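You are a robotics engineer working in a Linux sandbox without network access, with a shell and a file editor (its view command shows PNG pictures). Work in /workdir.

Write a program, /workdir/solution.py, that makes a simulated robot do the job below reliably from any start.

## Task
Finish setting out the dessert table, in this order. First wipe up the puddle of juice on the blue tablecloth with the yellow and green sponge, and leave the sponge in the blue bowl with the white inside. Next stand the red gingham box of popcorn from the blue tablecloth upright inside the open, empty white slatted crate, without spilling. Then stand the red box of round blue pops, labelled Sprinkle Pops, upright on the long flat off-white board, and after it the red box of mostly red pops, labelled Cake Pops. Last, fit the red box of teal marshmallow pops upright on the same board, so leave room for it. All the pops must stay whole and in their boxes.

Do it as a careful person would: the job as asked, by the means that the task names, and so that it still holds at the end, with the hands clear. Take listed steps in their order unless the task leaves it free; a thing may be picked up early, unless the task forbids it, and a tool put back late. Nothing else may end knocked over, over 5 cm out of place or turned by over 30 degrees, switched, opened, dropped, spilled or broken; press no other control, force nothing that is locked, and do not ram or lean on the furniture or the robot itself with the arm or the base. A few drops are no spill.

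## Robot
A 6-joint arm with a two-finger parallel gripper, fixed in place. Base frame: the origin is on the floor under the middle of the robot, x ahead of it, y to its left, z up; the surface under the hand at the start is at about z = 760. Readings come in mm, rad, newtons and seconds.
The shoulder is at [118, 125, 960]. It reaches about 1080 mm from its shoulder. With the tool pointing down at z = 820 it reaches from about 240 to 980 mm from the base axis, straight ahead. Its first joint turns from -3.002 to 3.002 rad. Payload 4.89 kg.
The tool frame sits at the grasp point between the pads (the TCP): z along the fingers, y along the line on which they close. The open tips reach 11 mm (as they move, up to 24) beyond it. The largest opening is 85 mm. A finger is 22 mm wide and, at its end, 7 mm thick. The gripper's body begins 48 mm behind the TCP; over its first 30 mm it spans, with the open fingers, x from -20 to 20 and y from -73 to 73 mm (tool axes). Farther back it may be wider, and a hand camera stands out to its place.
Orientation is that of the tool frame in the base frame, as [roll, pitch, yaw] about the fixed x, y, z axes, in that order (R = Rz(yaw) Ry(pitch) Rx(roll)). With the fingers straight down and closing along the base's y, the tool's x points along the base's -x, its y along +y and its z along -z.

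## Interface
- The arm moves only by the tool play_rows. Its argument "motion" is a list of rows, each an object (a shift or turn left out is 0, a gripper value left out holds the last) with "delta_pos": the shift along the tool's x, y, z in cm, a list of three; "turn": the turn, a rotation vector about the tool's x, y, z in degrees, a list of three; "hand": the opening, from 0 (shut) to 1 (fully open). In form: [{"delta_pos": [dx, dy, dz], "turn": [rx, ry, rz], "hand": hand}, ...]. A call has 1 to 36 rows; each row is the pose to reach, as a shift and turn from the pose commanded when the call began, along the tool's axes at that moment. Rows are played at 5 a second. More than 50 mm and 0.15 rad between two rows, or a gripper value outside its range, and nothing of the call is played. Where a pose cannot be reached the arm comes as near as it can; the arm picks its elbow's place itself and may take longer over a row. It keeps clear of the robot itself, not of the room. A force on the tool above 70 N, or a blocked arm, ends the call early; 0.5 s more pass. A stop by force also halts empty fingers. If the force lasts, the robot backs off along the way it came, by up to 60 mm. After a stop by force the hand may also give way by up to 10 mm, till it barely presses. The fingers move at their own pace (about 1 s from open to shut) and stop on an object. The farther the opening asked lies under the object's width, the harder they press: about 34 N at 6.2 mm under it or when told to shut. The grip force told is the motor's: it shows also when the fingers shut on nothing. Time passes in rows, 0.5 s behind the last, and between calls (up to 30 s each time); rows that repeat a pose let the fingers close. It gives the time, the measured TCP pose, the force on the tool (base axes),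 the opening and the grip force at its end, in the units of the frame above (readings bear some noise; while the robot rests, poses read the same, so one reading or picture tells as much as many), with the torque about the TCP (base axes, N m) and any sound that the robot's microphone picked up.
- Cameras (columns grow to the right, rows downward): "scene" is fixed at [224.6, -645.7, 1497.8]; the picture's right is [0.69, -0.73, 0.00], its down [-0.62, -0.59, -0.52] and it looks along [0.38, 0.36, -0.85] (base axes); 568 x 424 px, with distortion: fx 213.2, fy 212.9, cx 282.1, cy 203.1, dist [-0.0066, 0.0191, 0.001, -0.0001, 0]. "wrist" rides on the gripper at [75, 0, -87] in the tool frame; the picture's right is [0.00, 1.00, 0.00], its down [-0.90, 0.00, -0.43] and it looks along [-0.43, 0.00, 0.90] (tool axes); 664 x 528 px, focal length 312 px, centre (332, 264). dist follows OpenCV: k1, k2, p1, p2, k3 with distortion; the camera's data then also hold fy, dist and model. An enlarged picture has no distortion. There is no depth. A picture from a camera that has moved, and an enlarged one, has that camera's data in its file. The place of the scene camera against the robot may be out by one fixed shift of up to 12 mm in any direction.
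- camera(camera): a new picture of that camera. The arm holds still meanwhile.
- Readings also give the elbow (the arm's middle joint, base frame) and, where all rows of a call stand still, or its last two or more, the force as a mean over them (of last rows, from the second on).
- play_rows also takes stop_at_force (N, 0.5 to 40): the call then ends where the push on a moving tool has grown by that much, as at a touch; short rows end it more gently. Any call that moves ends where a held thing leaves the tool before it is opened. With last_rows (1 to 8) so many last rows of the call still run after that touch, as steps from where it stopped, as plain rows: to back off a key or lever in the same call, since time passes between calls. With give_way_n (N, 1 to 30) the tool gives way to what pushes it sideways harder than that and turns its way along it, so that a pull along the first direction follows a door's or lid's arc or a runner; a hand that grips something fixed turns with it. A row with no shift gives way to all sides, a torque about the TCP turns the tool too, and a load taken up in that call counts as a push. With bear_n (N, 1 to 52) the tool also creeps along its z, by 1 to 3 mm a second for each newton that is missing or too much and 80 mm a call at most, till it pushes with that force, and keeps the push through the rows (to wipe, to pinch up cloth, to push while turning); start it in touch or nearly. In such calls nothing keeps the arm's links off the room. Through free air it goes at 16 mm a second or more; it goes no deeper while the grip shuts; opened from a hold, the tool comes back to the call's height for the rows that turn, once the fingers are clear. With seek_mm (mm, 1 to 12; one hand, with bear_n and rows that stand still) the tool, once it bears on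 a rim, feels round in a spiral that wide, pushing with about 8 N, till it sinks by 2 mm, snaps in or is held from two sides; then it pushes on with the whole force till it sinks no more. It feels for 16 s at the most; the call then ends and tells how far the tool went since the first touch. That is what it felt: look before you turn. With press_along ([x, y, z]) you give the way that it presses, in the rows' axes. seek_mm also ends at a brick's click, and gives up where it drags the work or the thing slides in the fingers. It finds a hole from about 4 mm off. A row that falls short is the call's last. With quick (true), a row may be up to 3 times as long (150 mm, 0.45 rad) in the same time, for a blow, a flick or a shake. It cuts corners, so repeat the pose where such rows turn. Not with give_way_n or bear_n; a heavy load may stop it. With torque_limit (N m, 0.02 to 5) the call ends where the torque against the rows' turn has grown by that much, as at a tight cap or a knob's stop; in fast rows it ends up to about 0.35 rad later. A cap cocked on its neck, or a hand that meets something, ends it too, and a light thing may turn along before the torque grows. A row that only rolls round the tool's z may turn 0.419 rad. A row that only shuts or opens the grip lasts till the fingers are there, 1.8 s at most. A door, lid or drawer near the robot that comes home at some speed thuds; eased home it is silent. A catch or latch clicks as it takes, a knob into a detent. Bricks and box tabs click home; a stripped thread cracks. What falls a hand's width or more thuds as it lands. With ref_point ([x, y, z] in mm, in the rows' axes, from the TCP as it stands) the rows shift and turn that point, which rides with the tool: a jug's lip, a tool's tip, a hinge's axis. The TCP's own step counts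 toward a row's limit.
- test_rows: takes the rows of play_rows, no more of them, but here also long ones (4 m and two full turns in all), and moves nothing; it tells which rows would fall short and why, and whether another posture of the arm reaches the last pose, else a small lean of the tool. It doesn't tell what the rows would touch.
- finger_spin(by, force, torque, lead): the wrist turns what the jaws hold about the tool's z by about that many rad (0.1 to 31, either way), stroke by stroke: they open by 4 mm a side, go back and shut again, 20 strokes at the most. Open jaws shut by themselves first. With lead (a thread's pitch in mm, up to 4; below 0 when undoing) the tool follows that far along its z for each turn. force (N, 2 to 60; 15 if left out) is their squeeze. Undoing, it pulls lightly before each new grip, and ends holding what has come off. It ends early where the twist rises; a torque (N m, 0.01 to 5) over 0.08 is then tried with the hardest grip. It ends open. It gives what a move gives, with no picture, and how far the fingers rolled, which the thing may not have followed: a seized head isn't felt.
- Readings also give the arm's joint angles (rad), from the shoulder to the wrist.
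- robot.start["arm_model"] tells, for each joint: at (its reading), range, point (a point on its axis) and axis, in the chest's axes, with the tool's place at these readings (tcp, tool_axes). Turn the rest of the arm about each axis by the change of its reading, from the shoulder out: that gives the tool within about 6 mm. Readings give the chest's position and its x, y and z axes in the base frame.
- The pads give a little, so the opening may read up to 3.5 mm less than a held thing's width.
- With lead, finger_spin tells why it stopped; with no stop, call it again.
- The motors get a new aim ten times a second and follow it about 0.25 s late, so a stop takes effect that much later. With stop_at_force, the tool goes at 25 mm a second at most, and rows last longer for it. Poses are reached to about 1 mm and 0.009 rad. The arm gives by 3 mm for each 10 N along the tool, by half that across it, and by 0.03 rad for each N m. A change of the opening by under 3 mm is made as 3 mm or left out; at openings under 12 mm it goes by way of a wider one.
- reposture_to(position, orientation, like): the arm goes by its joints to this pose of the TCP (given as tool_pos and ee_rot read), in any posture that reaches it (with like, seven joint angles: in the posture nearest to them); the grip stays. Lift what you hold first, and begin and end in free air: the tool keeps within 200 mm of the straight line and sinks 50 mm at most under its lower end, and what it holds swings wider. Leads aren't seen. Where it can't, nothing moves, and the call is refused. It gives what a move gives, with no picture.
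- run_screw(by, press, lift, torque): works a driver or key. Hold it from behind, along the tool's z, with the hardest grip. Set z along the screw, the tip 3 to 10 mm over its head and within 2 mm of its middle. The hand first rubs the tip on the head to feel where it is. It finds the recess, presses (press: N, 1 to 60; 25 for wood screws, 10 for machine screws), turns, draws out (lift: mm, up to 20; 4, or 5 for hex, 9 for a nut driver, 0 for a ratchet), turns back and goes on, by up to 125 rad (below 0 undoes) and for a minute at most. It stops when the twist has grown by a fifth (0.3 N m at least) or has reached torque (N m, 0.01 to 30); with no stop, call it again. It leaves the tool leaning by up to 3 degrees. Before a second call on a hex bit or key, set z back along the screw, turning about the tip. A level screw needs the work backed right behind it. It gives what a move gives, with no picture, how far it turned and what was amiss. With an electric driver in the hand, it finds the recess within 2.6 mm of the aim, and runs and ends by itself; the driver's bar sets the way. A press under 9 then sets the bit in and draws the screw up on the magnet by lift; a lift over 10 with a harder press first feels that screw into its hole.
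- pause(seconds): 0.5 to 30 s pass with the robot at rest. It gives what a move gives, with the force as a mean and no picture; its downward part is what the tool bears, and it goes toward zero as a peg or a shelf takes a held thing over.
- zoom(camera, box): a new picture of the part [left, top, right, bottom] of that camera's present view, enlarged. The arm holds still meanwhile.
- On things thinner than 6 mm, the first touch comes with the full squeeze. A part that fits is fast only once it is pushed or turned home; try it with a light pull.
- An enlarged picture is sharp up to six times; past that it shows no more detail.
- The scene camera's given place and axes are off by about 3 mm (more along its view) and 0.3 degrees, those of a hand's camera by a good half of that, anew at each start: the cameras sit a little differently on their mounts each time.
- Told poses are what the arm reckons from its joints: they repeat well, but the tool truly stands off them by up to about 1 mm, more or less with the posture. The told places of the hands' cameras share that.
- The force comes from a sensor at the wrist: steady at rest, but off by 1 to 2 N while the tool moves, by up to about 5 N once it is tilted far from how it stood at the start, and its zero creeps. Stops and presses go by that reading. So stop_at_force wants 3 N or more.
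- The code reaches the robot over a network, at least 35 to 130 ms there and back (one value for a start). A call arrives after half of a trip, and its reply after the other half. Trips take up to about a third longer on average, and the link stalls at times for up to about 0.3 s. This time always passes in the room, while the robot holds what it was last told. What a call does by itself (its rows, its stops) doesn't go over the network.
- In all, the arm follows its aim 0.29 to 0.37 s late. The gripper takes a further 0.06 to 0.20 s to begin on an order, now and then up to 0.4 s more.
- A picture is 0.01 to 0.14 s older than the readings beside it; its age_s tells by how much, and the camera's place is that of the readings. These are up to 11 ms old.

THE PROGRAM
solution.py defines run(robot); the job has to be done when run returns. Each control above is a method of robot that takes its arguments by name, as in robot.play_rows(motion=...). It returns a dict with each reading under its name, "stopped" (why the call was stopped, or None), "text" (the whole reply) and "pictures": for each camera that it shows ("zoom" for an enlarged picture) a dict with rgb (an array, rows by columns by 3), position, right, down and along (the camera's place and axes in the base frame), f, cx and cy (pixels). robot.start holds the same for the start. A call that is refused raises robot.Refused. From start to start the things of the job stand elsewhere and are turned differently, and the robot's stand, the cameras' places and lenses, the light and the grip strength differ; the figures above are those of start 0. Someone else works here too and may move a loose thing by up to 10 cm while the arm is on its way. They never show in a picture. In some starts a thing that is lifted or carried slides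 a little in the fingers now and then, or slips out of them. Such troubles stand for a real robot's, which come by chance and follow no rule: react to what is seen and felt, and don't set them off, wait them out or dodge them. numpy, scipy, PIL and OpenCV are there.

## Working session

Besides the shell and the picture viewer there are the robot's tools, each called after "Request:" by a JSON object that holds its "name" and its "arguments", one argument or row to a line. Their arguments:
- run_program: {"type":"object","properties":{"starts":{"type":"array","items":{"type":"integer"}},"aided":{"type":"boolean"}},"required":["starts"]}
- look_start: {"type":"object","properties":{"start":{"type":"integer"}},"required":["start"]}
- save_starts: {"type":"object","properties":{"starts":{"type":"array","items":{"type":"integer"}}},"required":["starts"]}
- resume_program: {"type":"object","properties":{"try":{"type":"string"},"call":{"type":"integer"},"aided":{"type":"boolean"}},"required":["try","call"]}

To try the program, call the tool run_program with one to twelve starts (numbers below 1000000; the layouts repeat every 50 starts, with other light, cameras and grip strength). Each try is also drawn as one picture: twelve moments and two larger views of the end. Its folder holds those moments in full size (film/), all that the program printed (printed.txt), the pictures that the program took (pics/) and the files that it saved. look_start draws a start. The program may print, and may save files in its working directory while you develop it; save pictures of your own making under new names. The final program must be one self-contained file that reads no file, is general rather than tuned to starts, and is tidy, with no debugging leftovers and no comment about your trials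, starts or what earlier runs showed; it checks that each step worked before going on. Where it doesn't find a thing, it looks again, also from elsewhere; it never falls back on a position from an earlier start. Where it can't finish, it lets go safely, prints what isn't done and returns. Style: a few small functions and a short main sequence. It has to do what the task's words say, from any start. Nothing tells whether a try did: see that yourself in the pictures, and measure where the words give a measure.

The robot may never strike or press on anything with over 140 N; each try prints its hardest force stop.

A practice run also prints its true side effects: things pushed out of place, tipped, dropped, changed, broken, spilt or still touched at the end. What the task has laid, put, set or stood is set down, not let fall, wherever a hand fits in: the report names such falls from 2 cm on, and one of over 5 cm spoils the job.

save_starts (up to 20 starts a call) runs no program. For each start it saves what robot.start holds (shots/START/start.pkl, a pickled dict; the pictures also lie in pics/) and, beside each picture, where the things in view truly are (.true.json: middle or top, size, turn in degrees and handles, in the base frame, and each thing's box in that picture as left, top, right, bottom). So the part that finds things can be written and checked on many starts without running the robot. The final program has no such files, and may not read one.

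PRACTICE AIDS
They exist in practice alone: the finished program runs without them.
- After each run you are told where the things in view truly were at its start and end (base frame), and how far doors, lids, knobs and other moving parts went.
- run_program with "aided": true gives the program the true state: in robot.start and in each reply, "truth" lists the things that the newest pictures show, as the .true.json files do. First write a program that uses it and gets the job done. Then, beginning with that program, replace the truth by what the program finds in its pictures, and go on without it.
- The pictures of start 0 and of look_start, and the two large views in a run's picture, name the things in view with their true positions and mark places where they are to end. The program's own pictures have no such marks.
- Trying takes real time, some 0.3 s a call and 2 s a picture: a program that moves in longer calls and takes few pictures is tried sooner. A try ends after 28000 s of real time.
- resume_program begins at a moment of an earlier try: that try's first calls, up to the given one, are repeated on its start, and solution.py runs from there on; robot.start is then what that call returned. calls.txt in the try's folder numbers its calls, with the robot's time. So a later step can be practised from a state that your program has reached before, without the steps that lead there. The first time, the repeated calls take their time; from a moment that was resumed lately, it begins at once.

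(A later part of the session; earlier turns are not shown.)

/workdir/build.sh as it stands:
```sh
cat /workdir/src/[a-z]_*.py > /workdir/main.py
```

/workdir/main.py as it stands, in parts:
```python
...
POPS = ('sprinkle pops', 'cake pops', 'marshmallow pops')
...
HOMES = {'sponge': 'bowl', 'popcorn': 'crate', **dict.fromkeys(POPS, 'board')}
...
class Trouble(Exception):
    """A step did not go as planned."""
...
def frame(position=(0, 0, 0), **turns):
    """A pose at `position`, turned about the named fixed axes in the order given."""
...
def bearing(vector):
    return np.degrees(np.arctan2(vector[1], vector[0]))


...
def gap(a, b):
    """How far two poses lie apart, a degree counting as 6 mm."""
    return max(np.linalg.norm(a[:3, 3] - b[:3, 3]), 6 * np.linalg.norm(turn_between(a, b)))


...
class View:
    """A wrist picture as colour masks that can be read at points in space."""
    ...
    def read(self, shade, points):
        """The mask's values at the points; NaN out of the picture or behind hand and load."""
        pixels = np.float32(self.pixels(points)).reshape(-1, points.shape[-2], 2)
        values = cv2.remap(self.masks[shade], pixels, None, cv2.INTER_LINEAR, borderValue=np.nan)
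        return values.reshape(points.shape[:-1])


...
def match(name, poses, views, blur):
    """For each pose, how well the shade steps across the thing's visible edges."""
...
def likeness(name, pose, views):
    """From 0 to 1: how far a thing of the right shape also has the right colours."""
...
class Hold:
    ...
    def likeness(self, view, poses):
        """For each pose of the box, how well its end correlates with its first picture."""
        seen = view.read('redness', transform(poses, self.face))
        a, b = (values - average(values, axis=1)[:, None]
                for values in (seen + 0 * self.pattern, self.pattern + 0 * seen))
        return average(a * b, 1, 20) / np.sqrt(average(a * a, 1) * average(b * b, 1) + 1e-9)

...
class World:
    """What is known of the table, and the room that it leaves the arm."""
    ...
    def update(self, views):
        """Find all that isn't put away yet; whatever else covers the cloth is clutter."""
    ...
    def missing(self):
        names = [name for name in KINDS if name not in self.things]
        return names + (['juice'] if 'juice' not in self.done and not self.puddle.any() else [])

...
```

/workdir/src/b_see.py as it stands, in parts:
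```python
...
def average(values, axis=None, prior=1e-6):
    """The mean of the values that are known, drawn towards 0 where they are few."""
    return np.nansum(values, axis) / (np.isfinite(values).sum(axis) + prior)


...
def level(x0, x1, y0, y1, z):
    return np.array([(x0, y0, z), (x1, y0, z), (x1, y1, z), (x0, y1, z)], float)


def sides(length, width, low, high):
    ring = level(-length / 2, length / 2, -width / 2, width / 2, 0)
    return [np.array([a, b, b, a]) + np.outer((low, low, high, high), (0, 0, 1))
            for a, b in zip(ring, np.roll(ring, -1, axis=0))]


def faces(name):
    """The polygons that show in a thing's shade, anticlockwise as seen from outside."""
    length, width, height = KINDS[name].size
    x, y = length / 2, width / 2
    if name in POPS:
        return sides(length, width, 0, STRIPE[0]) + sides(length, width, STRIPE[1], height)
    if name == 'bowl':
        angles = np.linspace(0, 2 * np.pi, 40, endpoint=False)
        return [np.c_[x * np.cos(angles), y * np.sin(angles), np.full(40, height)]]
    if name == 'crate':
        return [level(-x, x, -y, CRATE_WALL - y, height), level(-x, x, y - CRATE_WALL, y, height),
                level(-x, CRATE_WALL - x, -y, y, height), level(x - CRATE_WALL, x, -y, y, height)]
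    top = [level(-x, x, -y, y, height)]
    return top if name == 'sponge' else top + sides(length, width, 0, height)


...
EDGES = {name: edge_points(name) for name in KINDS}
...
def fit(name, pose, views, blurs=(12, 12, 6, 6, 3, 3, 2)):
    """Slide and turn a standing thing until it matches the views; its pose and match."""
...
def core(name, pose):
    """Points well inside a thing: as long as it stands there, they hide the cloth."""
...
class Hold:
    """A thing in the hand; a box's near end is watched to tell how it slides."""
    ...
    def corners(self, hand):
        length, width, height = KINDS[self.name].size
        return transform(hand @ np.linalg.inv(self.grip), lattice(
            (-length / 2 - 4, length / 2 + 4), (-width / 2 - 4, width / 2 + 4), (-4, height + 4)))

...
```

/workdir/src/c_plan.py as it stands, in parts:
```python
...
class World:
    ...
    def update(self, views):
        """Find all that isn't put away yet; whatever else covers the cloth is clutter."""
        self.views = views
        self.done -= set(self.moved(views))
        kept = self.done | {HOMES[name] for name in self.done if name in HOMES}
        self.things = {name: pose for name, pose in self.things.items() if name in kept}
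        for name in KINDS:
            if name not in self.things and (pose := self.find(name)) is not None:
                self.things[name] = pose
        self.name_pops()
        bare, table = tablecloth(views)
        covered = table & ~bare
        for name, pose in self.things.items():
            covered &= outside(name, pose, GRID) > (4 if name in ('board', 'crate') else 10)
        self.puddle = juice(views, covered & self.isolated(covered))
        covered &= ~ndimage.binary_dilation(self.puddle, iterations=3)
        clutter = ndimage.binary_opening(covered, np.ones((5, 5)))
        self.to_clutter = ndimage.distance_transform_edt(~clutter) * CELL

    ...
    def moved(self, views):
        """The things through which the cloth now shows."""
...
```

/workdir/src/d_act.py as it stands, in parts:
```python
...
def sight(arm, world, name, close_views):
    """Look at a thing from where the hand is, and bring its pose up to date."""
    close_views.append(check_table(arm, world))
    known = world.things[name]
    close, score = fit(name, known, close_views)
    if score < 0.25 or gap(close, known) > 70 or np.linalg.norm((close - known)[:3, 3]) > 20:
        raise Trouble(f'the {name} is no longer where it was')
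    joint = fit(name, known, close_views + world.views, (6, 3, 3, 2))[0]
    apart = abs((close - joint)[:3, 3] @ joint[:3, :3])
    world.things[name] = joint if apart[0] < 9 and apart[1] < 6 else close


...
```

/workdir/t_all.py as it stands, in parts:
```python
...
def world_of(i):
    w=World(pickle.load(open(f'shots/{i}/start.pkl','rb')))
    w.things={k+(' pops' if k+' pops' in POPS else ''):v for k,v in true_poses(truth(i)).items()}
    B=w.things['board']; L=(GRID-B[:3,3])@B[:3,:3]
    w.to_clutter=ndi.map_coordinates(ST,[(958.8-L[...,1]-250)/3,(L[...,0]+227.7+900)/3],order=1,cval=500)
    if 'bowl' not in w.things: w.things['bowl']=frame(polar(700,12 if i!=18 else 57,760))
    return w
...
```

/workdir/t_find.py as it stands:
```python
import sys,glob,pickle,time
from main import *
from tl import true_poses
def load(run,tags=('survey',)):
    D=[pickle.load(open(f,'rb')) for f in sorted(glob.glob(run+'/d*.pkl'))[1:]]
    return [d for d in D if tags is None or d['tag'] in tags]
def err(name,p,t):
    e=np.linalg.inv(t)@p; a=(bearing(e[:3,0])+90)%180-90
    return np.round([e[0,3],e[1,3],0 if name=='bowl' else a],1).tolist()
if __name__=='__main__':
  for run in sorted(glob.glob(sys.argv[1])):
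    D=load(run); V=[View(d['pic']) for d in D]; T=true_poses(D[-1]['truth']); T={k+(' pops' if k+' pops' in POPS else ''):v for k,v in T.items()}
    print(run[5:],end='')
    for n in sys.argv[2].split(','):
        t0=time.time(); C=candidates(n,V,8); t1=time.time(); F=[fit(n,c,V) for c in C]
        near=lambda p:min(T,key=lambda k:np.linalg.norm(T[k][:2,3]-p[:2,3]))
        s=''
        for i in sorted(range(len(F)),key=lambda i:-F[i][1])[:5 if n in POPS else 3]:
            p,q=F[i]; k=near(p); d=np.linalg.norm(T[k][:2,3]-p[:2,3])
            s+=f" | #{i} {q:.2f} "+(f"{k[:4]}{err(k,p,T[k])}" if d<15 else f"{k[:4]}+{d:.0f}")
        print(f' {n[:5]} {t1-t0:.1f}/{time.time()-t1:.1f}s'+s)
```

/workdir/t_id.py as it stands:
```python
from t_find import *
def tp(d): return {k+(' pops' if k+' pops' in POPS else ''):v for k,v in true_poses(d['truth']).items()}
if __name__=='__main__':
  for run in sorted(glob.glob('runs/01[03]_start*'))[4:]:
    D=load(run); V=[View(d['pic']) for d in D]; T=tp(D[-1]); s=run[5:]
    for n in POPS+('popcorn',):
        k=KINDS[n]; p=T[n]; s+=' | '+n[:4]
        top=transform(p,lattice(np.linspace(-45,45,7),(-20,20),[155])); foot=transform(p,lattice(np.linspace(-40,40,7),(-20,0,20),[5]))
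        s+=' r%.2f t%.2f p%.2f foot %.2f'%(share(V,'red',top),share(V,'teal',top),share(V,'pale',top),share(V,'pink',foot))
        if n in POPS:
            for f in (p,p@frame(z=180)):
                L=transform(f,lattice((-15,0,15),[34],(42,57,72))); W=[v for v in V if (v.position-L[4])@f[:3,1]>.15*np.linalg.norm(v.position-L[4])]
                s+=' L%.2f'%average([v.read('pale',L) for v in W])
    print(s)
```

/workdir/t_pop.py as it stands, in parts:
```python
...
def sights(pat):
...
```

```bash
cd /workdir; cat t_all.py; cat t_show.py; ls runs/018_start100 | head -80; ls shots | head -80
```

```text
from t_id import *
from tl import truth
from scipy import ndimage as ndi
np.set_printoptions(precision=1,suppress=True,linewidth=200)
ST=np.load('static.npy')
def world_of(i):
    w=World(pickle.load(open(f'shots/{i}/start.pkl','rb')))
    w.things={k+(' pops' if k+' pops' in POPS else ''):v for k,v in true_poses(truth(i)).items()}
    B=w.things['board']; L=(GRID-B[:3,3])@B[:3,:3]
    w.to_clutter=ndi.map_coordinates(ST,[(958.8-L[...,1]-250)/3,(L[...,0]+227.7+900)/3],order=1,cval=500)
    if 'bowl' not in w.things: w.things['bowl']=frame(polar(700,12 if i!=18 else 57,760))
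    return w
if __name__=='__main__':
  for i in map(int,sys.argv[1:]):
    w=world_of(i); s=str(i); t0=time.time(); at=tool(polar(790,-73,1200),117,-28)
    for n in HOMES:
        try: grip,spot=plan(w,n)
        except Trouble as e: s+=' | FAIL '+n; w.things.pop(n); continue
        take=w.things[n]@grip; leave=spot@grip; c,way=w.haul(take,leave,n,grip); P=np.array(way)[:,:3,3]; st=np.linalg.norm(np.diff(P,axis=0),axis=1); hi=(P[1:,2]+P[:-1,2])/2-grip[2,3]-760>45; loc=np.linalg.inv(w.things[HOMES[n]])@spot
        c0=w.route(at,backed(take,120))
        s+='|%s %.0f,%.0f,%.0f c%s %.0f %.0f %.0f'%(n[:2],np.degrees(np.arctan2(-grip[2,0],-grip[2,2])),grip[0,3],loc[0,3]+loc[2,0]*60,'NONE' if c0 is None else round(w.clearance(c0)),w.access(n,w.things[n],grip),w.clearance(way,n,grip),w.access(n,spot,grip))
        s+=' H%.0f/%.0f'%(st[hi].sum(),st.sum())
        w.things[n]=spot; at=backed(leave,120)
    print(s,'%.0fs'%(time.time()-t0),flush=True)
import sys,pickle,cv2,numpy as np
def mont(ims,out='v/a.png',cols=3,scale=1.0,labels=None):
    ims=[cv2.resize(i,None,fx=scale,fy=scale,interpolation=cv2.INTER_AREA if scale<1 else cv2.INTER_CUBIC) for i in ims]
    h=max(i.shape[0] for i in ims); w=max(i.shape[1] for i in ims)
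    M=np.zeros(((len(ims)+cols-1)//cols*h,cols*w,3),np.uint8)
    for k,i in enumerate(ims):
        r,c=divmod(k,cols); M[r*h:r*h+i.shape[0],c*w:c*w+i.shape[1]]=i[:,:,::-1]
        if labels: cv2.putText(M,str(labels[k]),(c*w+3,r*h+14),0,0.45,(0,255,255),1)
    cv2.imwrite(out,M)
if __name__=='__main__':
    D=[pickle.load(open(p,'rb')) for p in sys.argv[3:]]
    mont([d['pic']['rgb'] for d in D],'v/a.png',int(sys.argv[1]),float(sys.argv[2]),[p[5:8]+p[14:]+' '+d.get('tag','') for p,d in zip(sys.argv[3:],D)])
calls.txt
d001.pkl
d002.pkl
d003.pkl
d004.pkl
d005.pkl
d006.pkl
d007.pkl
d008.pkl
d009.pkl
d010.pkl
d011.pkl
d012.pkl
d013.pkl
d014.pkl
d015.pkl
d016.pkl
d017.pkl
d018.pkl
d019.pkl
d020.pkl
d021.pkl
d022.pkl
d023.pkl
d024.pkl
d025.pkl
d026.pkl
d027.pkl
d028.pkl
d029.pkl
d030.pkl
d031.pkl
d032.pkl
d033.pkl
d034.pkl
d035.pkl
d036.pkl
d037.pkl
d038.pkl
d039.pkl
d040.pkl
d041.pkl
d042.pkl
d043.pkl
d044.pkl
d045.pkl
d046.pkl
d047.pkl
d048.pkl
d049.pkl
d050.pkl
d051.pkl
d052.pkl
d053.pkl
d054.pkl
d055.pkl
d056.pkl
d057.pkl
d058.pkl
d059.pkl
d060.pkl
d061.pkl
d062.pkl
d063.pkl
d064.pkl
d065.pkl
d066.pkl
d067.pkl
d068.pkl
d069.pkl
d070.pkl
d071.pkl
d072.pkl
d073.pkl
d074.pkl
d075.pkl
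d076.pkl
d077.pkl
d078.pkl
d079.pkl
0
1
10
11
12
13
14
15
16
17
18
19
2
20
200
201
202
203
204
205
206
207
208
209
21
210
211
212
213
214
215
216
217
218
219
22
23
24
25
26
27
28
29
3
30
31
32
33
34
35
36
37
38
39
4
40
41
42
43
44
45
46
47
48
49
5
6
7
8
9
```

```bash
cd /workdir; cat t_id.py | head -30; cat > t_sv.py <<'EOF'
from t_all import *
import main,re
ld=lambda run,k:pickle.load(open(f'{run}/d{k:03d}.pkl','rb'))
def surveys(pat,allsv=False):
    for run in sorted(glob.glob(pat)):
        try: L=open(run+'/log.txt').read().split('\n')
        except: 
            yield run,list(range(1,10)); continue
        k=0;last=0;n=0
        for l in L:
            if l.startswith('  look'): k=int(l.split()[1])
            if l.startswith('update'):
                yield run,list(range(last+1,k+1)); last=k; n+=1
                if not allsv or n>=3: break
            if l.startswith('plan'): break
def gain(pic,g):
    p=dict(pic); p['rgb']=np.uint8(np.clip(np.float32(pic['rgb'])*g,0,255)); return p
if __name__=='__main__':
  g=float(sys.argv[2]) if len(sys.argv)>2 else 1
  for run,ks in surveys(sys.argv[1],True):
    i=int(run.split('start')[1])%50; T=world_of(i).things
    w=World(pickle.load(open('shots/0/start.pkl','rb'))); t0=time.time()
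    V=[View(gain(ld(run,k)['pic'],g)) for k in ks]; w.update(V)
    s=''
    for n,p in w.things.items():
        e=np.linalg.norm((p-T[n])[:2,3]); a=(bearing(p[:3,0])-bearing(T[n][:3,0])+180)%360-180
        if n not in POPS: a=(a+90)%180-90
        s+=' %s %.2f %.0f/%.0f'%(n[:3],match(n,p[None],V,6)[0]*likeness(n,p,V),e,0 if n=='bowl' else a)
    print(run[5:],ks[0],len(ks),w.missing(),w.puddle.sum()*16,s,'%.0fs'%(time.time()-t0),flush=True)
EOF
sh build.sh; python t_sv.py 'runs/01[68]_start104'; python t_sv.py 'runs/013_*'
```

```text
from t_find import *
def tp(d): return {k+(' pops' if k+' pops' in POPS else ''):v for k,v in true_poses(d['truth']).items()}
if __name__=='__main__':
  for run in sorted(glob.glob('runs/01[03]_start*'))[4:]:
    D=load(run); V=[View(d['pic']) for d in D]; T=tp(D[-1]); s=run[5:]
    for n in POPS+('popcorn',):
        k=KINDS[n]; p=T[n]; s+=' | '+n[:4]
        top=transform(p,lattice(np.linspace(-45,45,7),(-20,20),[155])); foot=transform(p,lattice(np.linspace(-40,40,7),(-20,0,20),[5]))
        s+=' r%.2f t%.2f p%.2f foot %.2f'%(share(V,'red',top),share(V,'teal',top),share(V,'pale',top),share(V,'pink',foot))
        if n in POPS:
            for f in (p,p@frame(z=180)):
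                L=transform(f,lattice((-15,0,15),[34],(42,57,72))); W=[v for v in V if (v.position-L[4])@f[:3,1]>.15*np.linalg.norm(v.position-L[4])]
                s+=' L%.2f'%average([v.read('pale',L) for v in W])
    print(s)
016_start104 1 9 [] 7936  bow 0.57 2/0 cra 0.45 4/1 boa 0.32 5/0 spo 0.79 1/1 pop 0.35 2/-0 spr 0.42 2/0 cak 0.41 1/1 mar 0.42 2/1 21s
016_start104 10 9 [] 7760  bow 0.49 4/0 cra 0.45 4/1 boa 0.34 5/-0 spo 0.77 1/0 pop 0.38 2/-0 spr 0.37 1/1 mar 0.41 3/-0 cak 0.42 2/-1 21s
016_start104 19 8 [] 7872  bow 0.54 2/0 cra 0.44 4/1 boa 0.32 3/0 spo 0.79 1/0 pop 0.38 3/-0 cak 0.38 1/-1 mar 0.41 2/-0 spr 0.46 2/1 19s
018_start104 1 9 [] 8032  bow 0.59 2/0 cra 0.47 5/1 boa 0.33 5/-0 spo 0.80 1/0 pop 0.32 2/-0 spr 0.43 1/1 cak 0.40 2/2 mar 0.44 2/-0 20s
018_start104 10 9 [] 7856  bow 0.54 2/0 cra 0.41 3/1 boa 0.33 1/0 spo 0.77 2/1 pop 0.38 1/-1 mar 0.38 2/0 spr 0.41 1/1 cak 0.41 1/-0 21s
018_start104 19 9 [] 7904  bow 0.55 2/0 cra 0.36 4/1 boa 0.32 1/0 spo 0.74 1/-0 pop 0.37 1/-1 mar 0.39 2/-0 cak 0.39 2/-0 spr 0.44 1/1 20s
```

```bash
cd /workdir; ls runs/013_start14; head -5 runs/013_start14/log.txt; sed -i "s|        k=0;last=0;n=0|        if not any(l.startswith('update') for l in L): yield run,list(range(1,10)); continue\n        k=0;last=0;n=0|" t_sv.py; (python t_sv.py 'runs/013_*' > o1.txt 2>&1 &) ; python t_sv.py 'runs/01[56]_start*[35678]' ; sleep 30; cat o1.txt
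```

```text
calls.txt
d000.pkl
d001.pkl
d002.pkl
d003.pkl
d004.pkl
d005.pkl
d006.pkl
d007.pkl
d008.pkl
d009.pkl
film
film.png
log.txt
pics
printed.txt
solution.py
t3.7 to [ 460.    0. 1220.] err [-1.5  1.   0.8] [ 0.006 -0.003 -0.001] F [2.2, 1.6, -0.6] T [-0.21, 0.31, 0.09] w 85.0 0.1 None {}
t7.2 to [ 138. -443. 1220.] err [-0.7  0.3 -1.9] [0.001 0.011 0.005] F [0.6, 0.5, 0.4] T [-0.04, 0.1, 0.0] w 85.0 0.0 None {}
t9.3 to [ 349. -345. 1220.] err [ 0.1  0.6 -0.7] [ 0.004 -0.007 -0.003] F [0.3, 0.0, 0.4] T [0.0, 0.03, 0.0] w 85.0 0.2 None {}
t11.4 to [ 483. -154. 1220.] err [-0.5 -0.2  0.7] [-0.002  0.005 -0.   ] F [0.3, 0.5, 0.1] T [-0.06, 0.04, 0.0] w 85.0 0.2 None {}
t13.5 to [ 503.   78. 1220.] err [ 0.6 -0.1  0.1] [-0.001 -0.004  0.002] F [0.3, -0.1, 0.3] T [0.01, 0.04, -0.01] w 85.0 0.1 None {}
015_start105 1 9 [] 7952  bow 0.63 5/0 cra 0.67 3/1 boa 0.41 3/0 spo 0.76 1/0 pop 0.44 1/-0 spr 0.39 1/-2 mar 0.39 2/-0 cak 0.41 1/-1 21s
016_start103 1 9 [] 7888  bow 0.68 1/0 cra 0.69 2/1 boa 0.46 3/0 spo 0.76 2/1 pop 0.41 2/-1 spr 0.47 2/0 mar 0.45 1/0 cak 0.45 2/0 20s
016_start106 1 9 [] 8080  bow 0.61 6/0 cra 0.71 3/1 boa 0.32 2/-0 spo 0.73 5/1 pop 0.18 3/3 cak 0.31 3/-4 mar 0.35 3/0 spr 0.40 5/-1 19s
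016_start27 1 9 [] 7936  bow 0.78 4/0 cra 0.68 2/2 boa 0.41 2/-0 spo 0.60 3/0 pop 0.29 2/-1 spr 0.36 1/1 cak 0.40 1/-0 mar 0.41 1/1 20s
016_start68 1 9 [] 7904  bow 0.61 2/0 cra 0.64 1/1 boa 0.36 3/0 spo 0.75 1/-1 pop 0.29 1/-2 spr 0.45 1/1 mar 0.40 0/1 cak 0.41 1/0 19s
013_start103 1 9 [] 7936  bow 0.69 2/0 cra 0.78 2/1 boa 0.47 2/0 spo 0.79 1/1 pop 0.40 2/-2 spr 0.50 2/-1 mar 0.44 1/0 cak 0.45 2/-0 21s
013_start105 1 9 [] 7968  bow 0.61 5/0 cra 0.70 3/1 boa 0.42 3/-0 spo 0.74 0/0 pop 0.42 1/1 mar 0.38 1/-0 cak 0.43 1/-0 spr 0.41 2/-2 20s
013_start106 1 9 [] 8096  bow 0.63 6/0 cra 0.70 4/1 boa 0.37 1/1 spo 0.74 5/-0 pop 0.18 3/4 mar 0.34 4/-1 spr 0.35 4/-1 cak 0.35 2/-1 19s
013_start128 1 9 [] 8896  bow 0.66 2/0 cra 0.69 1/1 boa 0.42 2/-0 spo 0.69 2/-1 pop 0.39 1/-1 spr 0.43 2/0 mar 0.42 1/0 cak 0.43 1/1 20s
013_start14 1 9 [] 8016  bow 0.57 1/0 cra 0.80 3/1 boa 0.43 3/0 spo 0.70 3/-0 pop 0.23 3/1 mar 0.36 4/-0 spr 0.39 2/-2 cak 0.41 2/-0 19s
013_start159 1 9 [] 8032  bow 0.55 3/0 cra 0.66 1/1 boa 0.43 1/-0 spo 0.72 1/-0 pop 0.43 2/1 mar 0.37 2/-1 spr 0.40 1/1 cak 0.44 1/-1 19s
```

```bash
cd /workdir; cat o1.txt | tail -2; cat > t_pop2.py <<'EOF'
from t_pop import *
full=main.EDGES['popcorn']; keep=full[3][:,2]<0.5
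for run,n,sv,ks in sights('runs/01[24568]_start*'):
    if n!='popcorn' or not ks: continue
    try: T=world_of(int(run.split('start')[1])%50).things[n]; V=[View(ld(run,k)['pic']) for k in sv]; C=[View(ld(run,k)['pic']) for k in ks]
    except Exception as e: print(run,e); continue
    print(run[5:],ks)
    for E in (full,[c[keep] for c in full]):
        main.EDGES['popcorn']=E; p,q=fit(n,T@frame((5,-4,0),z=3),V); s='    sv %.2f %s'%(q,err(n,p,T))
        for j in range(1,len(C)+1):
            c,q=fit(n,p,C[:j]); jt=fit(n,p,C[:j]+V,(6,3,3,2))[0]; s+=' | %.2f %s J%s'%(q,err(n,c,T),err(n,jt,T))
        print(s.replace(', ',','))
EOF
python t_pop2.py
```

```text
013_start14 1 9 [] 8016  bow 0.57 1/0 cra 0.80 3/1 boa 0.43 3/0 spo 0.70 3/-0 pop 0.23 3/1 mar 0.36 4/-0 spr 0.39 2/-2 cak 0.41 2/-0 19s
013_start159 1 9 [] 8032  bow 0.55 3/0 cra 0.66 1/1 boa 0.43 1/-0 spo 0.72 1/-0 pop 0.43 2/1 mar 0.37 2/-1 spr 0.40 1/1 cak 0.44 1/-1 19s
015_start105 [20, 21, 22]
    sv 0.44 [-1.2,-0.5,-0.2] | 0.43 [0.2,-2.8,-1.3] J[-1.2,-2.1,-1.0] | 0.44 [4.8,-3.6,-1.7] J[-0.2,-3.1,-1.3] | 0.46 [5.6,-3.4,-2.0] J[0.4,-3.2,-1.3]
    sv 0.49 [-1.9,0.2,-0.2] | 0.62 [1.8,-3.5,-2.0] J[-1.5,-0.8,0.8] | 0.68 [2.7,-5.5,-4.2] J[-0.5,-1.8,-0.2] | 0.68 [4.8,-2.9,-1.3] J[0.8,-2.5,-0.2]
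016_start100 [20, 21, 22]
    sv 0.39 [0.1,1.5,1.2] | 0.34 [-1.7,-3.6,-4.2] J[0.1,1.5,1.2] | 0.36 [-5.7,-10.1,-11.8] J[0.1,1.5,1.9] | 0.37 [0.8,-5.2,-6.7] J[0.1,2.8,2.6]
    sv 0.53 [0.8,0.8,-0.6] | 0.53 [-1.5,0.3,0.1] J[0.2,0.8,1.2] | 0.61 [-1.7,0.1,0.1] J[0.2,0.8,1.2] | 0.59 [0.7,5.3,6.2] J[-0.2,1.5,1.9]
016_start103 [20, 21, 22]
    sv 0.41 [-1.2,0.9,-1.0] | 0.43 [2.4,-3.1,-2.0] J[-0.5,-0.1,0.8] | 0.45 [3.6,-2.0,-1.0] J[-0.2,-1.2,0.1] | 0.46 [4.0,-2.0,-1.0] J[-0.2,-1.2,0.1]
    sv 0.44 [0.4,-1.9,-1.3] | 0.62 [1.1,0.1,1.9] J[0.5,-1.9,-1.3] | 0.67 [2.8,1.2,3.0] J[0.5,-1.9,-1.3] | 0.68 [3.1,-2.3,-1.7] J[1.2,-1.9,-1.3]
016_start106 [20, 21]
    sv 0.18 [2.5,1.1,3.0] | 0.47 [-0.1,2.9,0.1] J[2.3,2.9,0.1] | 0.50 [-0.4,2.9,0.5] J[2.3,2.9,-0.2]
    sv 0.20 [2.6,1.0,4.1] | 0.57 [-0.5,3.1,1.2] J[1.4,3.6,0.8] | 0.61 [0.8,3.8,1.2] J[1.4,3.9,1.6]
016_start27 [42, 43, 44]
    sv 0.35 [-1.9,-1.8,-1.7] | 0.54 [-0.8,0.2,0.5] J[-1.2,-0.8,0.5] | 0.59 [-2.2,0.1,0.5] J[-2.6,-0.1,0.5] | 0.57 [-2.2,0.1,0.5] J[-2.2,-0.1,0.5]
    sv 0.40 [-1.6,-2.1,-1.7] | 0.67 [-1.2,0.9,-0.6] J[-1.6,-1.8,1.9] | 0.76 [-1.2,0.9,-0.6] J[-3.2,-2.8,4.1] | 0.78 [-1.2,0.9,-0.6] J[-3.1,-3.9,5.2]
016_start68 [20, 21, 22]
    sv 0.44 [0.8,0.8,-1.3] | 0.56 [-0.2,-0.2,0.8] J[0.8,0.8,-1.3] | 0.57 [-1.5,-0.3,0.8] J[0.5,0.1,-1.0] | 0.52 [-3.8,-0.2,0.1] J[0.5,0.1,-1.3]
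    sv 0.62 [2.8,-0.3,-2.4] | 0.63 [-0.3,1.6,-1.7] J[0.6,0.8,-0.6] | 0.66 [-1.2,-2.7,3.7] J[-0.1,0.8,-1.3] | 0.63 [-2.9,-5.3,7.3] J[-0.8,0.8,-1.3]
018_start100 [27, 28]
    sv 0.39 [0.7,2.1,1.2] | 0.33 [-1.2,-3.5,-4.2] J[0.4,2.1,2.3] | 0.37 [-4.9,-10.8,-12.5] J[0.4,2.1,2.3]
    sv 0.51 [0.8,1.5,0.1] | 0.54 [-1.4,0.5,0.5] J[0.2,1.8,1.6] | 0.61 [-1.6,-0.1,0.5] J[0.2,1.1,1.6]
018_start100 [38, 39, 40]
    sv 0.40 [-0.8,0.8,-1.0] | 0.32 [-0.3,-4.7,-5.6] J[-1.5,0.8,0.1] | 0.36 [-1.4,-5.0,-5.3] J[-1.5,0.5,0.1] | 0.39 [0.2,-5.3,-6.4] J[-1.5,0.5,0.8]
    sv 0.50 [-0.8,0.8,-1.3] | 0.54 [-1.6,1.2,1.2] J[-1.5,0.2,-0.2] | 0.62 [-1.6,1.2,1.2] J[-1.8,0.5,0.5] | 0.64 [-1.0,0.5,0.5] J[-1.2,0.5,0.5]
018_start104 [43, 44, 45]
    sv 0.36 [-0.9,-0.8,-0.6] | 0.50 [-0.2,2.9,-1.3] J[-0.9,0.2,-0.6] | 0.55 [-0.2,2.9,-0.2] J[-2.2,0.5,1.9] | 0.53 [-0.5,2.2,0.1] J[-2.2,1.2,1.2]
    sv 0.32 [1.0,0.8,-3.1] | 0.49 [0.2,2.1,-0.2] J[0.7,1.1,-2.8] | 0.53 [-0.2,2.5,-0.6] J[0.1,2.4,-1.0] | 0.55 [0.1,2.2,-0.2] J[0.1,2.1,-0.6]
```

```bash
cd /workdir; python - <<'EOF'
import re
s=open('src/b_see.py').read()
old="""    top = [level(-x, x, -y, y, height)]
    return top if name == 'sponge' else top + sides(length, width, 0, height)
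"""
new="""    top, walls = [level(-x, x, -y, y, height)], sides(length, width, 0, height)
    return {'sponge': top, 'popcorn': walls, 'board': top + walls}[name]
"""
assert old in s
open('src/b_see.py','w').write(s.replace(old,new))
EOF
sh build.sh; cat > t_sight.py <<'EOF'
from t_pop import *
import copy
for run,n,sv,ks in sights(sys.argv[1]):
    if not ks: continue
    T=world_of(int(run.split('start')[1])%50).things[n]; V=[View(ld(run,k)['pic']) for k in sv]; C=[View(ld(run,k)['pic']) for k in ks]
    p,q=fit(n,T@frame((5,-4,0),z=3),V); s=run[5:]+' '+n[:4]
    for j in range(1,len(C)+1):
        c,q=fit(n,p,C[:j]); jt=fit(n,p,C[:j]+V,(6,3,3,2))[0]; s+=' | %.2f r%.2f'%(q,match(n,jt[None],C[:j],6)[0]/q)
    s+=' C%s J%s'%(err(n,c,T),err(n,jt,T))
    for sh in ((8,0,0),(0,5,0),(0,9,0)):
        D=[copy.copy(v) for v in C]
        for v in D: v.position=v.position+T[:3,:3]@sh
        c,q=fit(n,p,D); jt=fit(n,p,D+V,(6,3,3,2))[0]; s+=' r%.2f'%(match(n,jt[None],D,6)[0]/q)
    print(s.replace(', ',','),flush=True)
EOF
python t_sight.py 'runs/01[58]_start*' > o1.txt & python t_sight.py 'runs/016_start*'; wait; cat o1.txt
```

```text
016_start100 spon | 0.55 r1.01 | 0.63 r1.01 | 0.65 r1.02 C[3.5,-1.2,-0.4] J[1.1,-4.2,-0.4] r0.61 r1.04 r0.44
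016_start100 popc | 0.53 r0.98 | 0.61 r0.98 | 0.59 r1.07 C[0.7,5.3,6.2] J[-0.2,1.5,1.9] r1.08 r0.93 r0.91
016_start100 spri | 0.68 r1.01 | 0.80 r1.00 | 0.84 r1.00 C[0.4,0.5,-0.6] J[1.0,1.8,0.8] r1.00 r0.94 r0.57
016_start100 cake | 0.70 r1.00 | 0.82 r0.99 | 0.86 r1.00 C[0.0,1.6,0.6] J[0.5,1.8,0.6] r0.99 r0.95 r0.63
016_start100 mars | 0.70 r0.97 | 0.82 r1.00 | 0.84 r1.01 C[-0.8,0.6,-0.1] J[-0.1,0.7,-0.5] r0.95 r0.95 r0.72
016_start103 spon | 0.60 r0.93 | 0.68 r0.97 | 0.73 r0.94 C[-1.8,-2.9,0.5] J[1.1,0.1,0.5] r0.69 r0.95 r0.45
016_start103 popc | 0.62 r1.02 | 0.67 r1.06 | 0.68 r1.04 C[3.1,-2.3,-1.7] J[1.2,-1.9,-1.3] r0.48 r1.03 r1.02
016_start103 spri | 0.71 r1.00 | 0.82 r1.00 | 0.85 r1.00 C[1.2,-0.9,0.1] J[1.2,0.8,0.8] r0.41 r0.99 r0.69
016_start103 cake | 0.70 r1.00 | 0.81 r1.00 | 0.85 r1.00 C[0.6,-0.9,-0.1] J[-0.1,0.8,1.6] r0.53 r1.00 r0.69
016_start103 mars | 0.72 r0.98 | 0.82 r1.00 | 0.87 r0.99 C[1.5,-1.6,0.2] J[1.1,-0.2,0.9] r0.78 r1.00 r0.70
016_start104 spon | 0.61 r1.01 | 0.71 r1.02 | 0.72 r1.06 C[-2.0,2.7,0.5] J[-1.3,1.3,1.3] r0.63 r0.60 r0.28
016_start106 spon | 0.57 r0.89 | 0.67 r0.89 | 0.70 r0.90 C[-2.4,1.2,0.0] J[2.2,4.3,0.5] r0.99 r0.92 r0.26
016_start106 popc | 0.57 r0.94 | 0.61 r0.96 C[0.8,3.8,1.2] J[1.4,3.9,1.6] r1.06 r1.00 r0.13
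016_start106 spri | 0.68 r0.97 | 0.78 r0.99 | 0.84 r1.00 C[-1.5,2.5,-0.6] J[-1.1,2.8,-0.3] r0.98 r0.95 r0.94
016_start106 cake | 0.70 r0.99 | 0.81 r1.00 | 0.86 r1.00 C[-1.7,2.3,-0.5] J[-1.6,1.4,-1.5] r1.00 r0.98 r0.94
016_start106 mars | 0.69 r0.99 | 0.79 r0.99 | 0.83 r1.00 C[-2.2,1.8,-1.2] J[-1.1,2.8,-0.1] r0.98 r0.99 r0.58
016_start27 spon | 0.56 r1.02 | 0.66 r1.00 | 0.71 r1.00 C[2.8,0.4,0.5] J[2.8,1.0,0.5] r0.66 r0.98 r0.24
016_start27 popc | 0.67 r0.97 | 0.76 r0.93 | 0.78 r0.94 C[-1.2,0.9,-0.6] J[-3.1,-3.9,5.2] r0.84 r0.97 r0.17
016_start27 spri | 0.71 r0.98 | 0.81 r1.00 | 0.85 r1.00 C[-0.1,0.5,0.8] J[0.2,0.5,0.8] r1.00 r0.99 r0.55
016_start27 cake | 0.71 r0.99 | 0.81 r1.00 | 0.85 r1.00 C[0.8,0.7,0.2] J[0.7,1.1,0.6] r0.80 r1.00 r0.96
016_start27 mars | 0.71 r0.99 | 0.80 r1.00 | 0.86 r1.00 C[-0.0,0.3,0.6] J[0.5,-0.6,-0.1] r0.84 r0.99 r0.57
016_start68 spon | 0.54 r1.05 | 0.66 r0.98 | 0.71 r0.96 C[-1.2,-2.5,-0.4] J[1.2,1.1,-0.8] r0.67 r0.95 r0.44
016_start68 popc | 0.63 r1.02 | 0.66 r1.00 | 0.63 r1.00 C[-2.9,-5.3,7.3] J[-0.8,0.8,-1.3] r0.93 r1.01 r0.99
016_start68 spri | 0.69 r0.98 | 0.80 r0.99 | 0.84 r1.01 C[-0.3,-0.9,-0.6] J[-0.6,0.1,0.5] r0.53 r0.94 r0.70
016_start68 cake | 0.71 r0.99 | 0.81 r1.00 | 0.86 r1.00 C[-0.7,0.1,0.6] J[-1.0,0.8,1.3] r0.85 r0.99 r0.56
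016_start68 mars | 0.71 r1.00 | 0.81 r1.00 | 0.85 r1.00 C[-1.1,-0.1,0.2] J[-0.2,-0.2,0.2] r0.90 r1.00 r0.59
015_start105 spon | 0.66 r0.98 | 0.78 r0.99 | 0.85 r0.98 C[-0.2,0.9,-0.4] J[-0.9,0.2,0.0] r0.53 r0.97 r0.30
015_start105 popc | 0.62 r0.91 | 0.68 r1.01 | 0.68 r1.06 C[4.8,-2.9,-1.3] J[0.8,-2.5,-0.2] r0.40 r0.99 r1.04
015_start105 spri | 0.67 r0.97 | 0.79 r1.00 | 0.83 r0.99 C[3.6,-1.3,-0.6] J[2.4,-0.9,0.1] r0.32 r0.99 r0.94
015_start105 cake | 0.70 r0.92 | 0.82 r0.91 | 0.85 r0.90 C[3.4,-1.2,0.2] J[0.1,-0.9,0.6] r0.38 r0.97 r0.92
015_start105 mars | 0.69 r0.93 | 0.80 r0.93 | 0.84 r0.95 C[5.4,-3.2,-1.2] J[1.5,-1.9,0.2] r0.66 r1.00 r0.98
018_start100 spon | 0.53 r1.06 | 0.61 r1.06 | 0.65 r1.04 C[3.5,-1.2,-0.4] J[3.8,-3.9,-0.4] r1.02 r1.00 r0.42
018_start100 popc | 0.54 r0.97 | 0.61 r0.99 C[-1.6,-0.1,0.5] J[0.2,1.1,1.6] r0.71 r0.94 r0.93
018_start100 popc | 0.54 r1.00 | 0.62 r1.00 | 0.64 r1.00 C[-1.0,0.5,0.5] J[-1.2,0.5,0.5] r1.00 r0.96 r0.94
018_start100 spri | 0.68 r1.01 | 0.80 r1.02 | 0.84 r0.99 C[0.2,1.1,0.5] J[0.8,0.8,0.1] r0.99 r0.95 r0.73
018_start100 cake | 0.71 r0.99 | 0.81 r1.01 | 0.85 r1.00 C[-0.0,1.5,-0.1] J[0.0,2.3,0.6] r1.00 r0.96 r0.71
018_start100 mars | 0.71 r0.97 | 0.81 r0.98 | 0.85 r1.00 C[-1.4,0.4,-0.5] J[-0.1,1.1,-0.5] r0.96 r0.95 r0.75
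018_start104 spon | 0.64 r0.99 | 0.70 r1.04 | 0.73 r1.04 C[-2.2,0.3,-0.4] J[-0.9,0.7,0.5] r0.59 r0.56 r0.29
018_start104 popc | 0.49 r0.62 | 0.53 r0.98 | 0.55 r0.97 C[0.1,2.2,-0.2] J[0.1,2.1,-0.6] r0.79 r1.00 r0.17
018_start104 spri | 0.71 r0.85 | 0.81 r0.99 | 0.83 r1.00 C[2.8,-1.9,0.1] J[2.8,-0.9,1.2] r0.76 r0.84 r0.58
```

```bash
cd /workdir; python - <<'EOF'
def sub(path,old,new):
    s=open(path).read(); assert old in s,(path,old); open(path,'w').write(s.replace(old,new))
sub('src/d_act.py','''    close, score = fit(name, known, close_views)
    if score < 0.25 or gap(close, known) > 70 or np.linalg.norm((close - known)[:3, 3]) > 20:
        raise Trouble(f'the {name} is no longer where it was')
    joint = fit(name, known, close_views + world.views, (6, 3, 3, 2))[0]
    apart = abs((close - joint)[:3, 3] @ joint[:3, :3])
    world.things[name] = joint if apart[0] < 9 and apart[1] < 6 else close
''','''    close, score = fit(name, known, close_views)
    joint = fit(name, known, close_views + world.views, (6, 3, 3, 2))[0]
    pose = joint if match(name, joint[None], close_views, 6)[0] > 0.85 * score else close
    if score < 0.3 or gap(pose, known) > 70 or np.linalg.norm((pose - known)[:3, 3]) > 20:
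        raise Trouble(f'the {name} is no longer where it was')
    world.things[name] = pose
''')
sub('src/c_plan.py','''        self.done -= set(self.moved(views))
''','''        gone = self.moved(views)
        self.done -= {name for name, home in HOMES.items() if name in gone or home in gone}
''')
EOF
sh build.sh
cat > t_mv.py <<'EOF'
from t_pop import *
# per-point facing test on all frames of a run, with the world as logged
def steep(view,points,least):
    s=view.position-points
    return np.where(s[:,2]>least*np.linalg.norm(s,axis=1),1-view.read('solid',points),np.nan)
for run in sorted(glob.glob(sys.argv[1])):
    L=open(run+'/log.txt').read().split('\n'); things=None
    for i,l in enumerate(L):
        if l.startswith('  look'): k=int(l.split()[1])
        if l.startswith('update'): things=pickle.load(open(f'{run}/w{k:03d}.pkl','rb'))[0]
        if l.startswith('moved') and things and L[i-1].startswith('  look') and not L[i+1].startswith(('update','juice')):
            d=ld(run,k); load=None
            if d['hold']:
                h=Hold.__new__(Hold); h.name,h.grip=d['hold']; load=h.corners(d['pose'])
            v=View(d['pic'],load); s=''
            for n in ('bowl','crate','board'):
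                P=core(n,things[n])
                for least in (.6,.35):
                    x=steep(v,P,least); s+=' %s %.2f/%d'%(n[:3],average(x,prior=4),np.isfinite(x).sum())
                s+=' m%.2f |'%match(n,things[n][None],[v],6)[0]
            print(run[5:],k,d['hold'] and d['hold'][0][:4],s)
EOF
python t_mv.py runs/018_start100
```

```text
018_start100 10 None  bow 0.00/0 bow 0.00/0 m0.00 | cra 0.00/0 cra 0.00/0 m0.00 | boa 0.00/0 boa 0.00/0 m0.00 |
018_start100 11 None  bow 0.00/0 bow 0.00/0 m0.00 | cra 0.00/0 cra 0.00/0 m0.00 | boa 0.00/0 boa 0.00/0 m0.00 |
018_start100 12 None  bow 0.00/0 bow 0.00/0 m0.00 | cra 0.00/0 cra 0.00/0 m0.00 | boa 0.00/0 boa 0.00/0 m0.00 |
018_start100 14 spon  bow 0.00/0 bow 0.00/0 m0.00 | cra 0.00/0 cra 0.00/0 m0.00 | boa 0.00/0 boa 0.00/0 m0.00 |
018_start100 15 spon  bow 0.00/0 bow 0.00/0 m0.00 | cra 0.00/0 cra 0.00/0 m0.00 | boa 0.00/0 boa 0.00/0 m0.00 |
018_start100 16 spon  bow 0.00/0 bow 0.00/0 m0.00 | cra 0.00/0 cra 0.00/0 m0.00 | boa 0.00/0 boa 0.00/0 m0.00 |
018_start100 17 spon  bow 0.00/0 bow 0.00/0 m0.00 | cra 0.00/0 cra 0.00/0 m0.00 | boa 0.00/0 boa 0.00/0 m0.00 |
018_start100 18 spon  bow 0.00/0 bow 0.00/0 m0.00 | cra 0.00/0 cra 0.00/0 m0.00 | boa 0.00/0 boa 0.00/4 m0.00 |
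018_start100 20 spon  bow 0.00/0 bow 0.00/1 m0.42 | cra 0.00/0 cra 0.00/0 m0.00 | boa 0.00/0 boa 0.00/3 m0.13 |
018_start100 21 spon  bow 0.00/0 bow 0.00/1 m0.08 | cra 0.00/0 cra 0.00/0 m0.00 | boa 0.00/0 boa 0.00/0 m0.00 |
018_start100 22 spon  bow 0.00/0 bow 0.00/1 m0.18 | cra 0.00/0 cra 0.00/0 m0.00 | boa 0.00/0 boa 0.00/0 m0.00 |
018_start100 23 spon  bow 0.00/3 bow 0.00/3 m0.51 | cra 0.00/0 cra 0.00/0 m0.00 | boa 0.00/0 boa 0.00/0 m0.00 |
018_start100 24 spon  bow 0.00/4 bow 0.00/4 m0.59 | cra 0.00/0 cra 0.00/0 m0.00 | boa 0.00/0 boa 0.00/0 m0.00 |
018_start100 26 None  bow 0.00/8 bow 0.00/8 m0.22 | cra 0.00/0 cra 0.00/0 m0.00 | boa 0.00/0 boa 0.00/0 m0.00 |
018_start100 27 None  bow 0.00/0 bow 0.00/0 m0.00 | cra 0.00/0 cra 0.00/0 m0.00 | boa 0.00/0 boa 0.00/0 m0.00 |
018_start100 28 None  bow 0.00/0 bow 0.00/0 m0.00 | cra 0.00/0 cra 0.00/0 m0.00 | boa 0.00/0 boa 0.00/0 m0.00 |
018_start100 38 None  bow 0.00/0 bow 0.00/0 m0.00 | cra 0.00/0 cra 0.00/0 m0.00 | boa 0.00/0 boa 0.00/0 m0.00 |
018_start100 39 None  bow 0.00/0 bow 0.00/0 m0.00 | cra 0.00/0 cra 0.00/0 m0.00 | boa 0.00/0 boa 0.00/0 m0.00 |
018_start100 40 None  bow 0.00/0 bow 0.00/0 m0.00 | cra 0.00/0 cra 0.00/0 m0.00 | boa 0.00/0 boa 0.00/0 m0.00 |
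018_start100 42 popc  bow 0.00/0 bow 0.00/0 m0.00 | cra 0.00/0 cra 0.00/0 m0.00 | boa 0.00/0 boa 0.00/0 m0.00 |
018_start100 43 popc  bow 0.00/0 bow 0.00/0 m0.00 | cra 0.00/0 cra 0.00/0 m0.00 | boa 0.00/0 boa 0.00/0 m0.00 |
018_start100 44 popc  bow 0.00/0 bow 0.00/0 m0.00 | cra 0.00/0 cra 0.00/0 m0.00 | boa 0.00/0 boa 0.00/0 m0.00 |
018_start100 45 popc  bow 0.00/0 bow 0.00/0 m0.00 | cra 0.00/2 cra 0.00/6 m0.43 | boa 0.00/0 boa 0.00/0 m0.00 |
018_start100 46 popc  bow 0.00/0 bow 0.00/0 m0.00 | cra 0.00/2 cra 0.00/5 m0.27 | boa 0.00/0 boa 0.00/0 m0.00 |
018_start100 47 popc  bow 0.00/0 bow 0.00/0 m0.00 | cra 0.00/6 cra 0.00/8 m0.13 | boa 0.00/0 boa 0.00/0 m0.00 |
018_start100 49 None  bow 0.00/0 bow 0.00/0 m0.00 | cra 0.00/0 cra 0.00/13 m0.22 | boa 0.00/1 boa 0.00/1 m0.00 |
018_start100 50 None  bow 0.00/0 bow 0.00/0 m0.07 | cra 0.00/0 cra 0.00/0 m0.00 | boa 0.00/2 boa 0.00/15 m0.30 |
018_start100 51 None  bow 0.00/0 bow 0.00/0 m0.00 | cra 0.00/0 cra 0.00/0 m0.00 | boa 0.00/1 boa 0.00/8 m0.37 |
018_start100 52 None  bow 0.00/0 bow 0.00/0 m0.00 | cra 0.00/0 cra 0.00/0 m0.00 | boa 0.00/0 boa 0.00/2 m0.37 |
018_start100 54 spri  bow 0.00/0 bow 0.00/0 m0.00 | cra 0.00/0 cra 0.00/0 m0.00 | boa 0.00/0 boa 0.00/5 m0.34 |
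018_start100 55 spri  bow 0.00/0 bow 0.00/0 m0.00 | cra 0.00/0 cra 0.00/0 m0.00 | boa 0.00/1 boa 0.00/3 m0.18 |
018_start100 56 spri  bow 0.00/0 bow 0.00/0 m0.00 | cra 0.00/0 cra 0.00/0 m0.00 | boa 0.00/3 boa 0.00/7 m0.14 |
018_start100 57 spri  bow 0.00/0 bow 0.00/0 m0.00 | cra 0.00/0 cra 0.00/0 m0.00 | boa 0.00/3 boa 0.00/9 m0.18 |
018_start100 58 spri  bow 0.00/0 bow 0.00/0 m0.00 | cra 0.00/0 cra 0.00/0 m0.00 | boa 0.00/3 boa 0.00/6 m0.21 |
018_start100 60 None  bow 0.00/0 bow 0.00/0 m0.00 | cra 0.00/0 cra 0.00/0 m0.37 | boa 0.00/5 boa 0.00/14 m0.26 |
018_start100 61 None  bow 0.00/0 bow 0.00/0 m0.06 | cra 0.00/0 cra 0.00/0 m0.00 | boa 0.00/0 boa 0.00/7 m0.37 |
018_start100 62 None  bow 0.00/0 bow 0.00/0 m0.00 | cra 0.00/0 cra 0.00/0 m0.00 | boa 0.00/0 boa 0.00/1 m0.37 |
018_start100 63 None  bow 0.00/0 bow 0.00/0 m0.00 | cra 0.00/0 cra 0.00/0 m0.00 | boa 0.00/0 boa 0.00/0 m0.32 |
018_start100 65 cake  bow 0.00/0 bow 0.00/0 m0.00 | cra 0.00/0 cra 0.00/0 m0.00 | boa 0.00/0 boa 0.00/0 m0.36 |
018_start100 66 cake  bow 0.00/0 bow 0.00/0 m0.00 | cra 0.00/0 cra 0.00/0 m0.00 | boa 0.00/0 boa 0.00/0 m0.29 |
018_start100 67 cake  bow 0.00/0 bow 0.00/0 m0.00 | cra 0.00/0 cra 0.00/0 m0.00 | boa 0.00/0 boa 0.00/0 m0.21 |
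018_start100 68 cake  bow 0.00/0 bow 0.00/0 m0.00 | cra 0.00/0 cra 0.00/0 m0.00 | boa 0.00/0 boa 0.00/0 m0.20 |
018_start100 69 cake  bow 0.00/0 bow 0.00/0 m0.00 | cra 0.00/0 cra 0.00/0 m0.00 | boa 0.00/0 boa 0.00/1 m0.20 |
018_start100 70 cake  bow 0.00/0 bow 0.00/0 m0.00 | cra 0.00/0 cra 0.00/0 m0.00 | boa 0.00/2 boa 0.00/5 m0.26 |
018_start100 72 None  bow 0.00/0 bow 0.00/0 m0.00 | cra 0.00/0 cra 0.00/0 m0.00 | boa 0.00/1 boa 0.00/12 m0.23 |
018_start100 73 None  bow 0.00/0 bow 0.00/0 m0.00 | cra 0.00/0 cra 0.00/0 m0.00 | boa 0.00/0 boa 0.00/0 m0.21 |
018_start100 74 None  bow 0.00/0 bow 0.00/0 m0.00 | cra 0.00/0 cra 0.00/0 m0.00 | boa 0.00/0 boa 0.00/0 m0.38 |
018_start100 75 None  bow 0.00/0 bow 0.00/0 m0.00 | cra 0.00/0 cra 0.00/0 m0.00 | boa 0.00/0 boa 0.00/0 m0.38 |
018_start100 77 mars  bow 0.00/0 bow 0.00/0 m0.00 | cra 0.00/0 cra 0.00/0 m0.00 | boa 0.00/0 boa 0.00/0 m0.25 |
018_start100 78 mars  bow 0.00/0 bow 0.00/0 m0.00 | cra 0.00/0 cra 0.00/0 m0.00 | boa 0.00/0 boa 0.00/0 m0.24 |
018_start100 79 mars  bow 0.00/0 bow 0.00/0 m0.00 | cra 0.00/0 cra 0.00/0 m0.00 | boa 0.00/0 boa 0.00/0 m0.24 |
018_start100 80 mars  bow 0.00/0 bow 0.00/0 m0.00 | cra 0.00/0 cra 0.00/0 m0.00 | boa 0.00/0 boa 0.00/0 m0.15 |
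018_start100 81 mars  bow 0.00/0 bow 0.00/0 m0.00 | cra 0.00/0 cra 0.00/0 m0.00 | boa 0.00/0 boa 0.00/0 m0.22 |
018_start100 82 mars  bow 0.00/0 bow 0.00/0 m0.00 | cra 0.00/0 cra 0.00/0 m0.00 | boa 0.00/0 boa 0.00/2 m0.00 |
018_start100 84 None  bow 0.00/0 bow 0.00/0 m0.00 | cra 0.00/0 cra 0.00/0 m0.00 | boa 0.00/0 boa 0.00/0 m0.20 |
018_start100 85 None  bow 0.00/0 bow 0.00/0 m0.00 | cra 0.00/15 cra 0.00/15 m0.26 | boa 0.00/15 boa 0.00/15 m0.12 |
```

```bash
cd /workdir; cat > t_mv.py <<'EOF'
from t_pop import *
def steep(view,points,least):
    s=view.position-points
    return np.where(s[:,2]>least*np.linalg.norm(s,axis=1),1-view.read('solid',points),np.nan)
def frames(run):
    L=open(run+'/log.txt').read().split('\n'); things=None
    for i,l in enumerate(L[:-1]):
        if l.startswith('  look'): k=int(l.split()[1])
        if l.startswith('update'): things=pickle.load(open(f'{run}/w{k:03d}.pkl','rb'))[0]
        m=re.match(r'plan (.*?) lean.* spot \((.*?)\)',l)
        if m: name=m[1]; x=list(map(float,m[2].split())); spot=frame(x[:3],z=x[3])
        if l.startswith('pick done'): things.pop(name,None)
        if l.startswith('set_down done') and 'TROUBLE' not in ''.join(L[i-14:i]): things[name]=spot
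        if l.startswith('moved') and things and L[i-1].startswith('  look') and not L[i+1].startswith(('update','juice')):
            d=ld(run,k); load=None
            if d['hold']:
                h=Hold.__new__(Hold); h.name,h.grip=d['hold']; load=h.corners(d['pose'])
            yield k,View(d['pic'],load),things,d['hold']
if __name__=='__main__':
  for run in sorted(glob.glob(sys.argv[1])):
    worst={}
    for k,v,things,hold in frames(run):
        for n,p in things.items():
            for least in (.6,.35,.2,0):
                x=average(steep(v,core(n,p),least),prior=4)
                if x>0.05 and n!='sponge': worst.setdefault(least,[]).append('%d%s%.2f'%(k,n[:3],x))
    print(run[5:],{k:' '.join(v[:8]) for k,v in worst.items()})
EOF
python t_mv.py 'runs/01[5678]_start*'
```

```text
015_start105 {}Traceback (most recent call last):
  File "/workdir/t_mv.py", line 22, in <module>
    for k,v,things,hold in frames(run):
                           ~~~~~~^^^^^
  File "/workdir/t_mv.py", line 16, in frames
    if d['hold']:
       ~^^^^^^^^
KeyError: 'hold'
```

```bash
cd /workdir; sed -i "s/if d\['hold'\]:/if d.get('hold'):/; s/things,d\['hold'\]/things,d.get('hold')/" t_mv.py; python t_mv.py 'runs/01[678]_start*'
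```

```text
016_start100 {0.35: '27cra0.06', 0.2: '27cra0.06', 0: '27cra0.06'}
016_start103 {0.35: '28mar0.06 52boa0.05', 0.2: '28mar0.06 52boa0.05', 0: '28mar0.06 52boa0.05', 0.6: '52boa0.05'}
016_start104 {}
016_start106 {0.35: '20spr0.10', 0.2: '20spr0.08', 0: '20spr0.08'}
016_start27 {0.6: '56spr0.08', 0.35: '56spr0.08 64mar0.06', 0.2: '56spr0.08 64mar0.06', 0: '56spr0.08 64mar0.06'}
016_start68 {0.2: '21spr0.06 28mar0.06', 0: '21spr0.06 28mar0.06', 0.35: '28mar0.06'}Traceback (most recent call last):
  File "/workdir/t_mv.py", line 22, in <module>
    for k,v,things,hold in frames(run):
                           ~~~~~~^^^^^
  File "/workdir/t_mv.py", line 6, in frames
    L=open(run+'/log.txt').read().split('\n'); things=None
      ~~~~^^^^^^^^^^^^^^^^
FileNotFoundError: [Errno 2] No such file or directory: 'runs/017_start100/log.txt'
```

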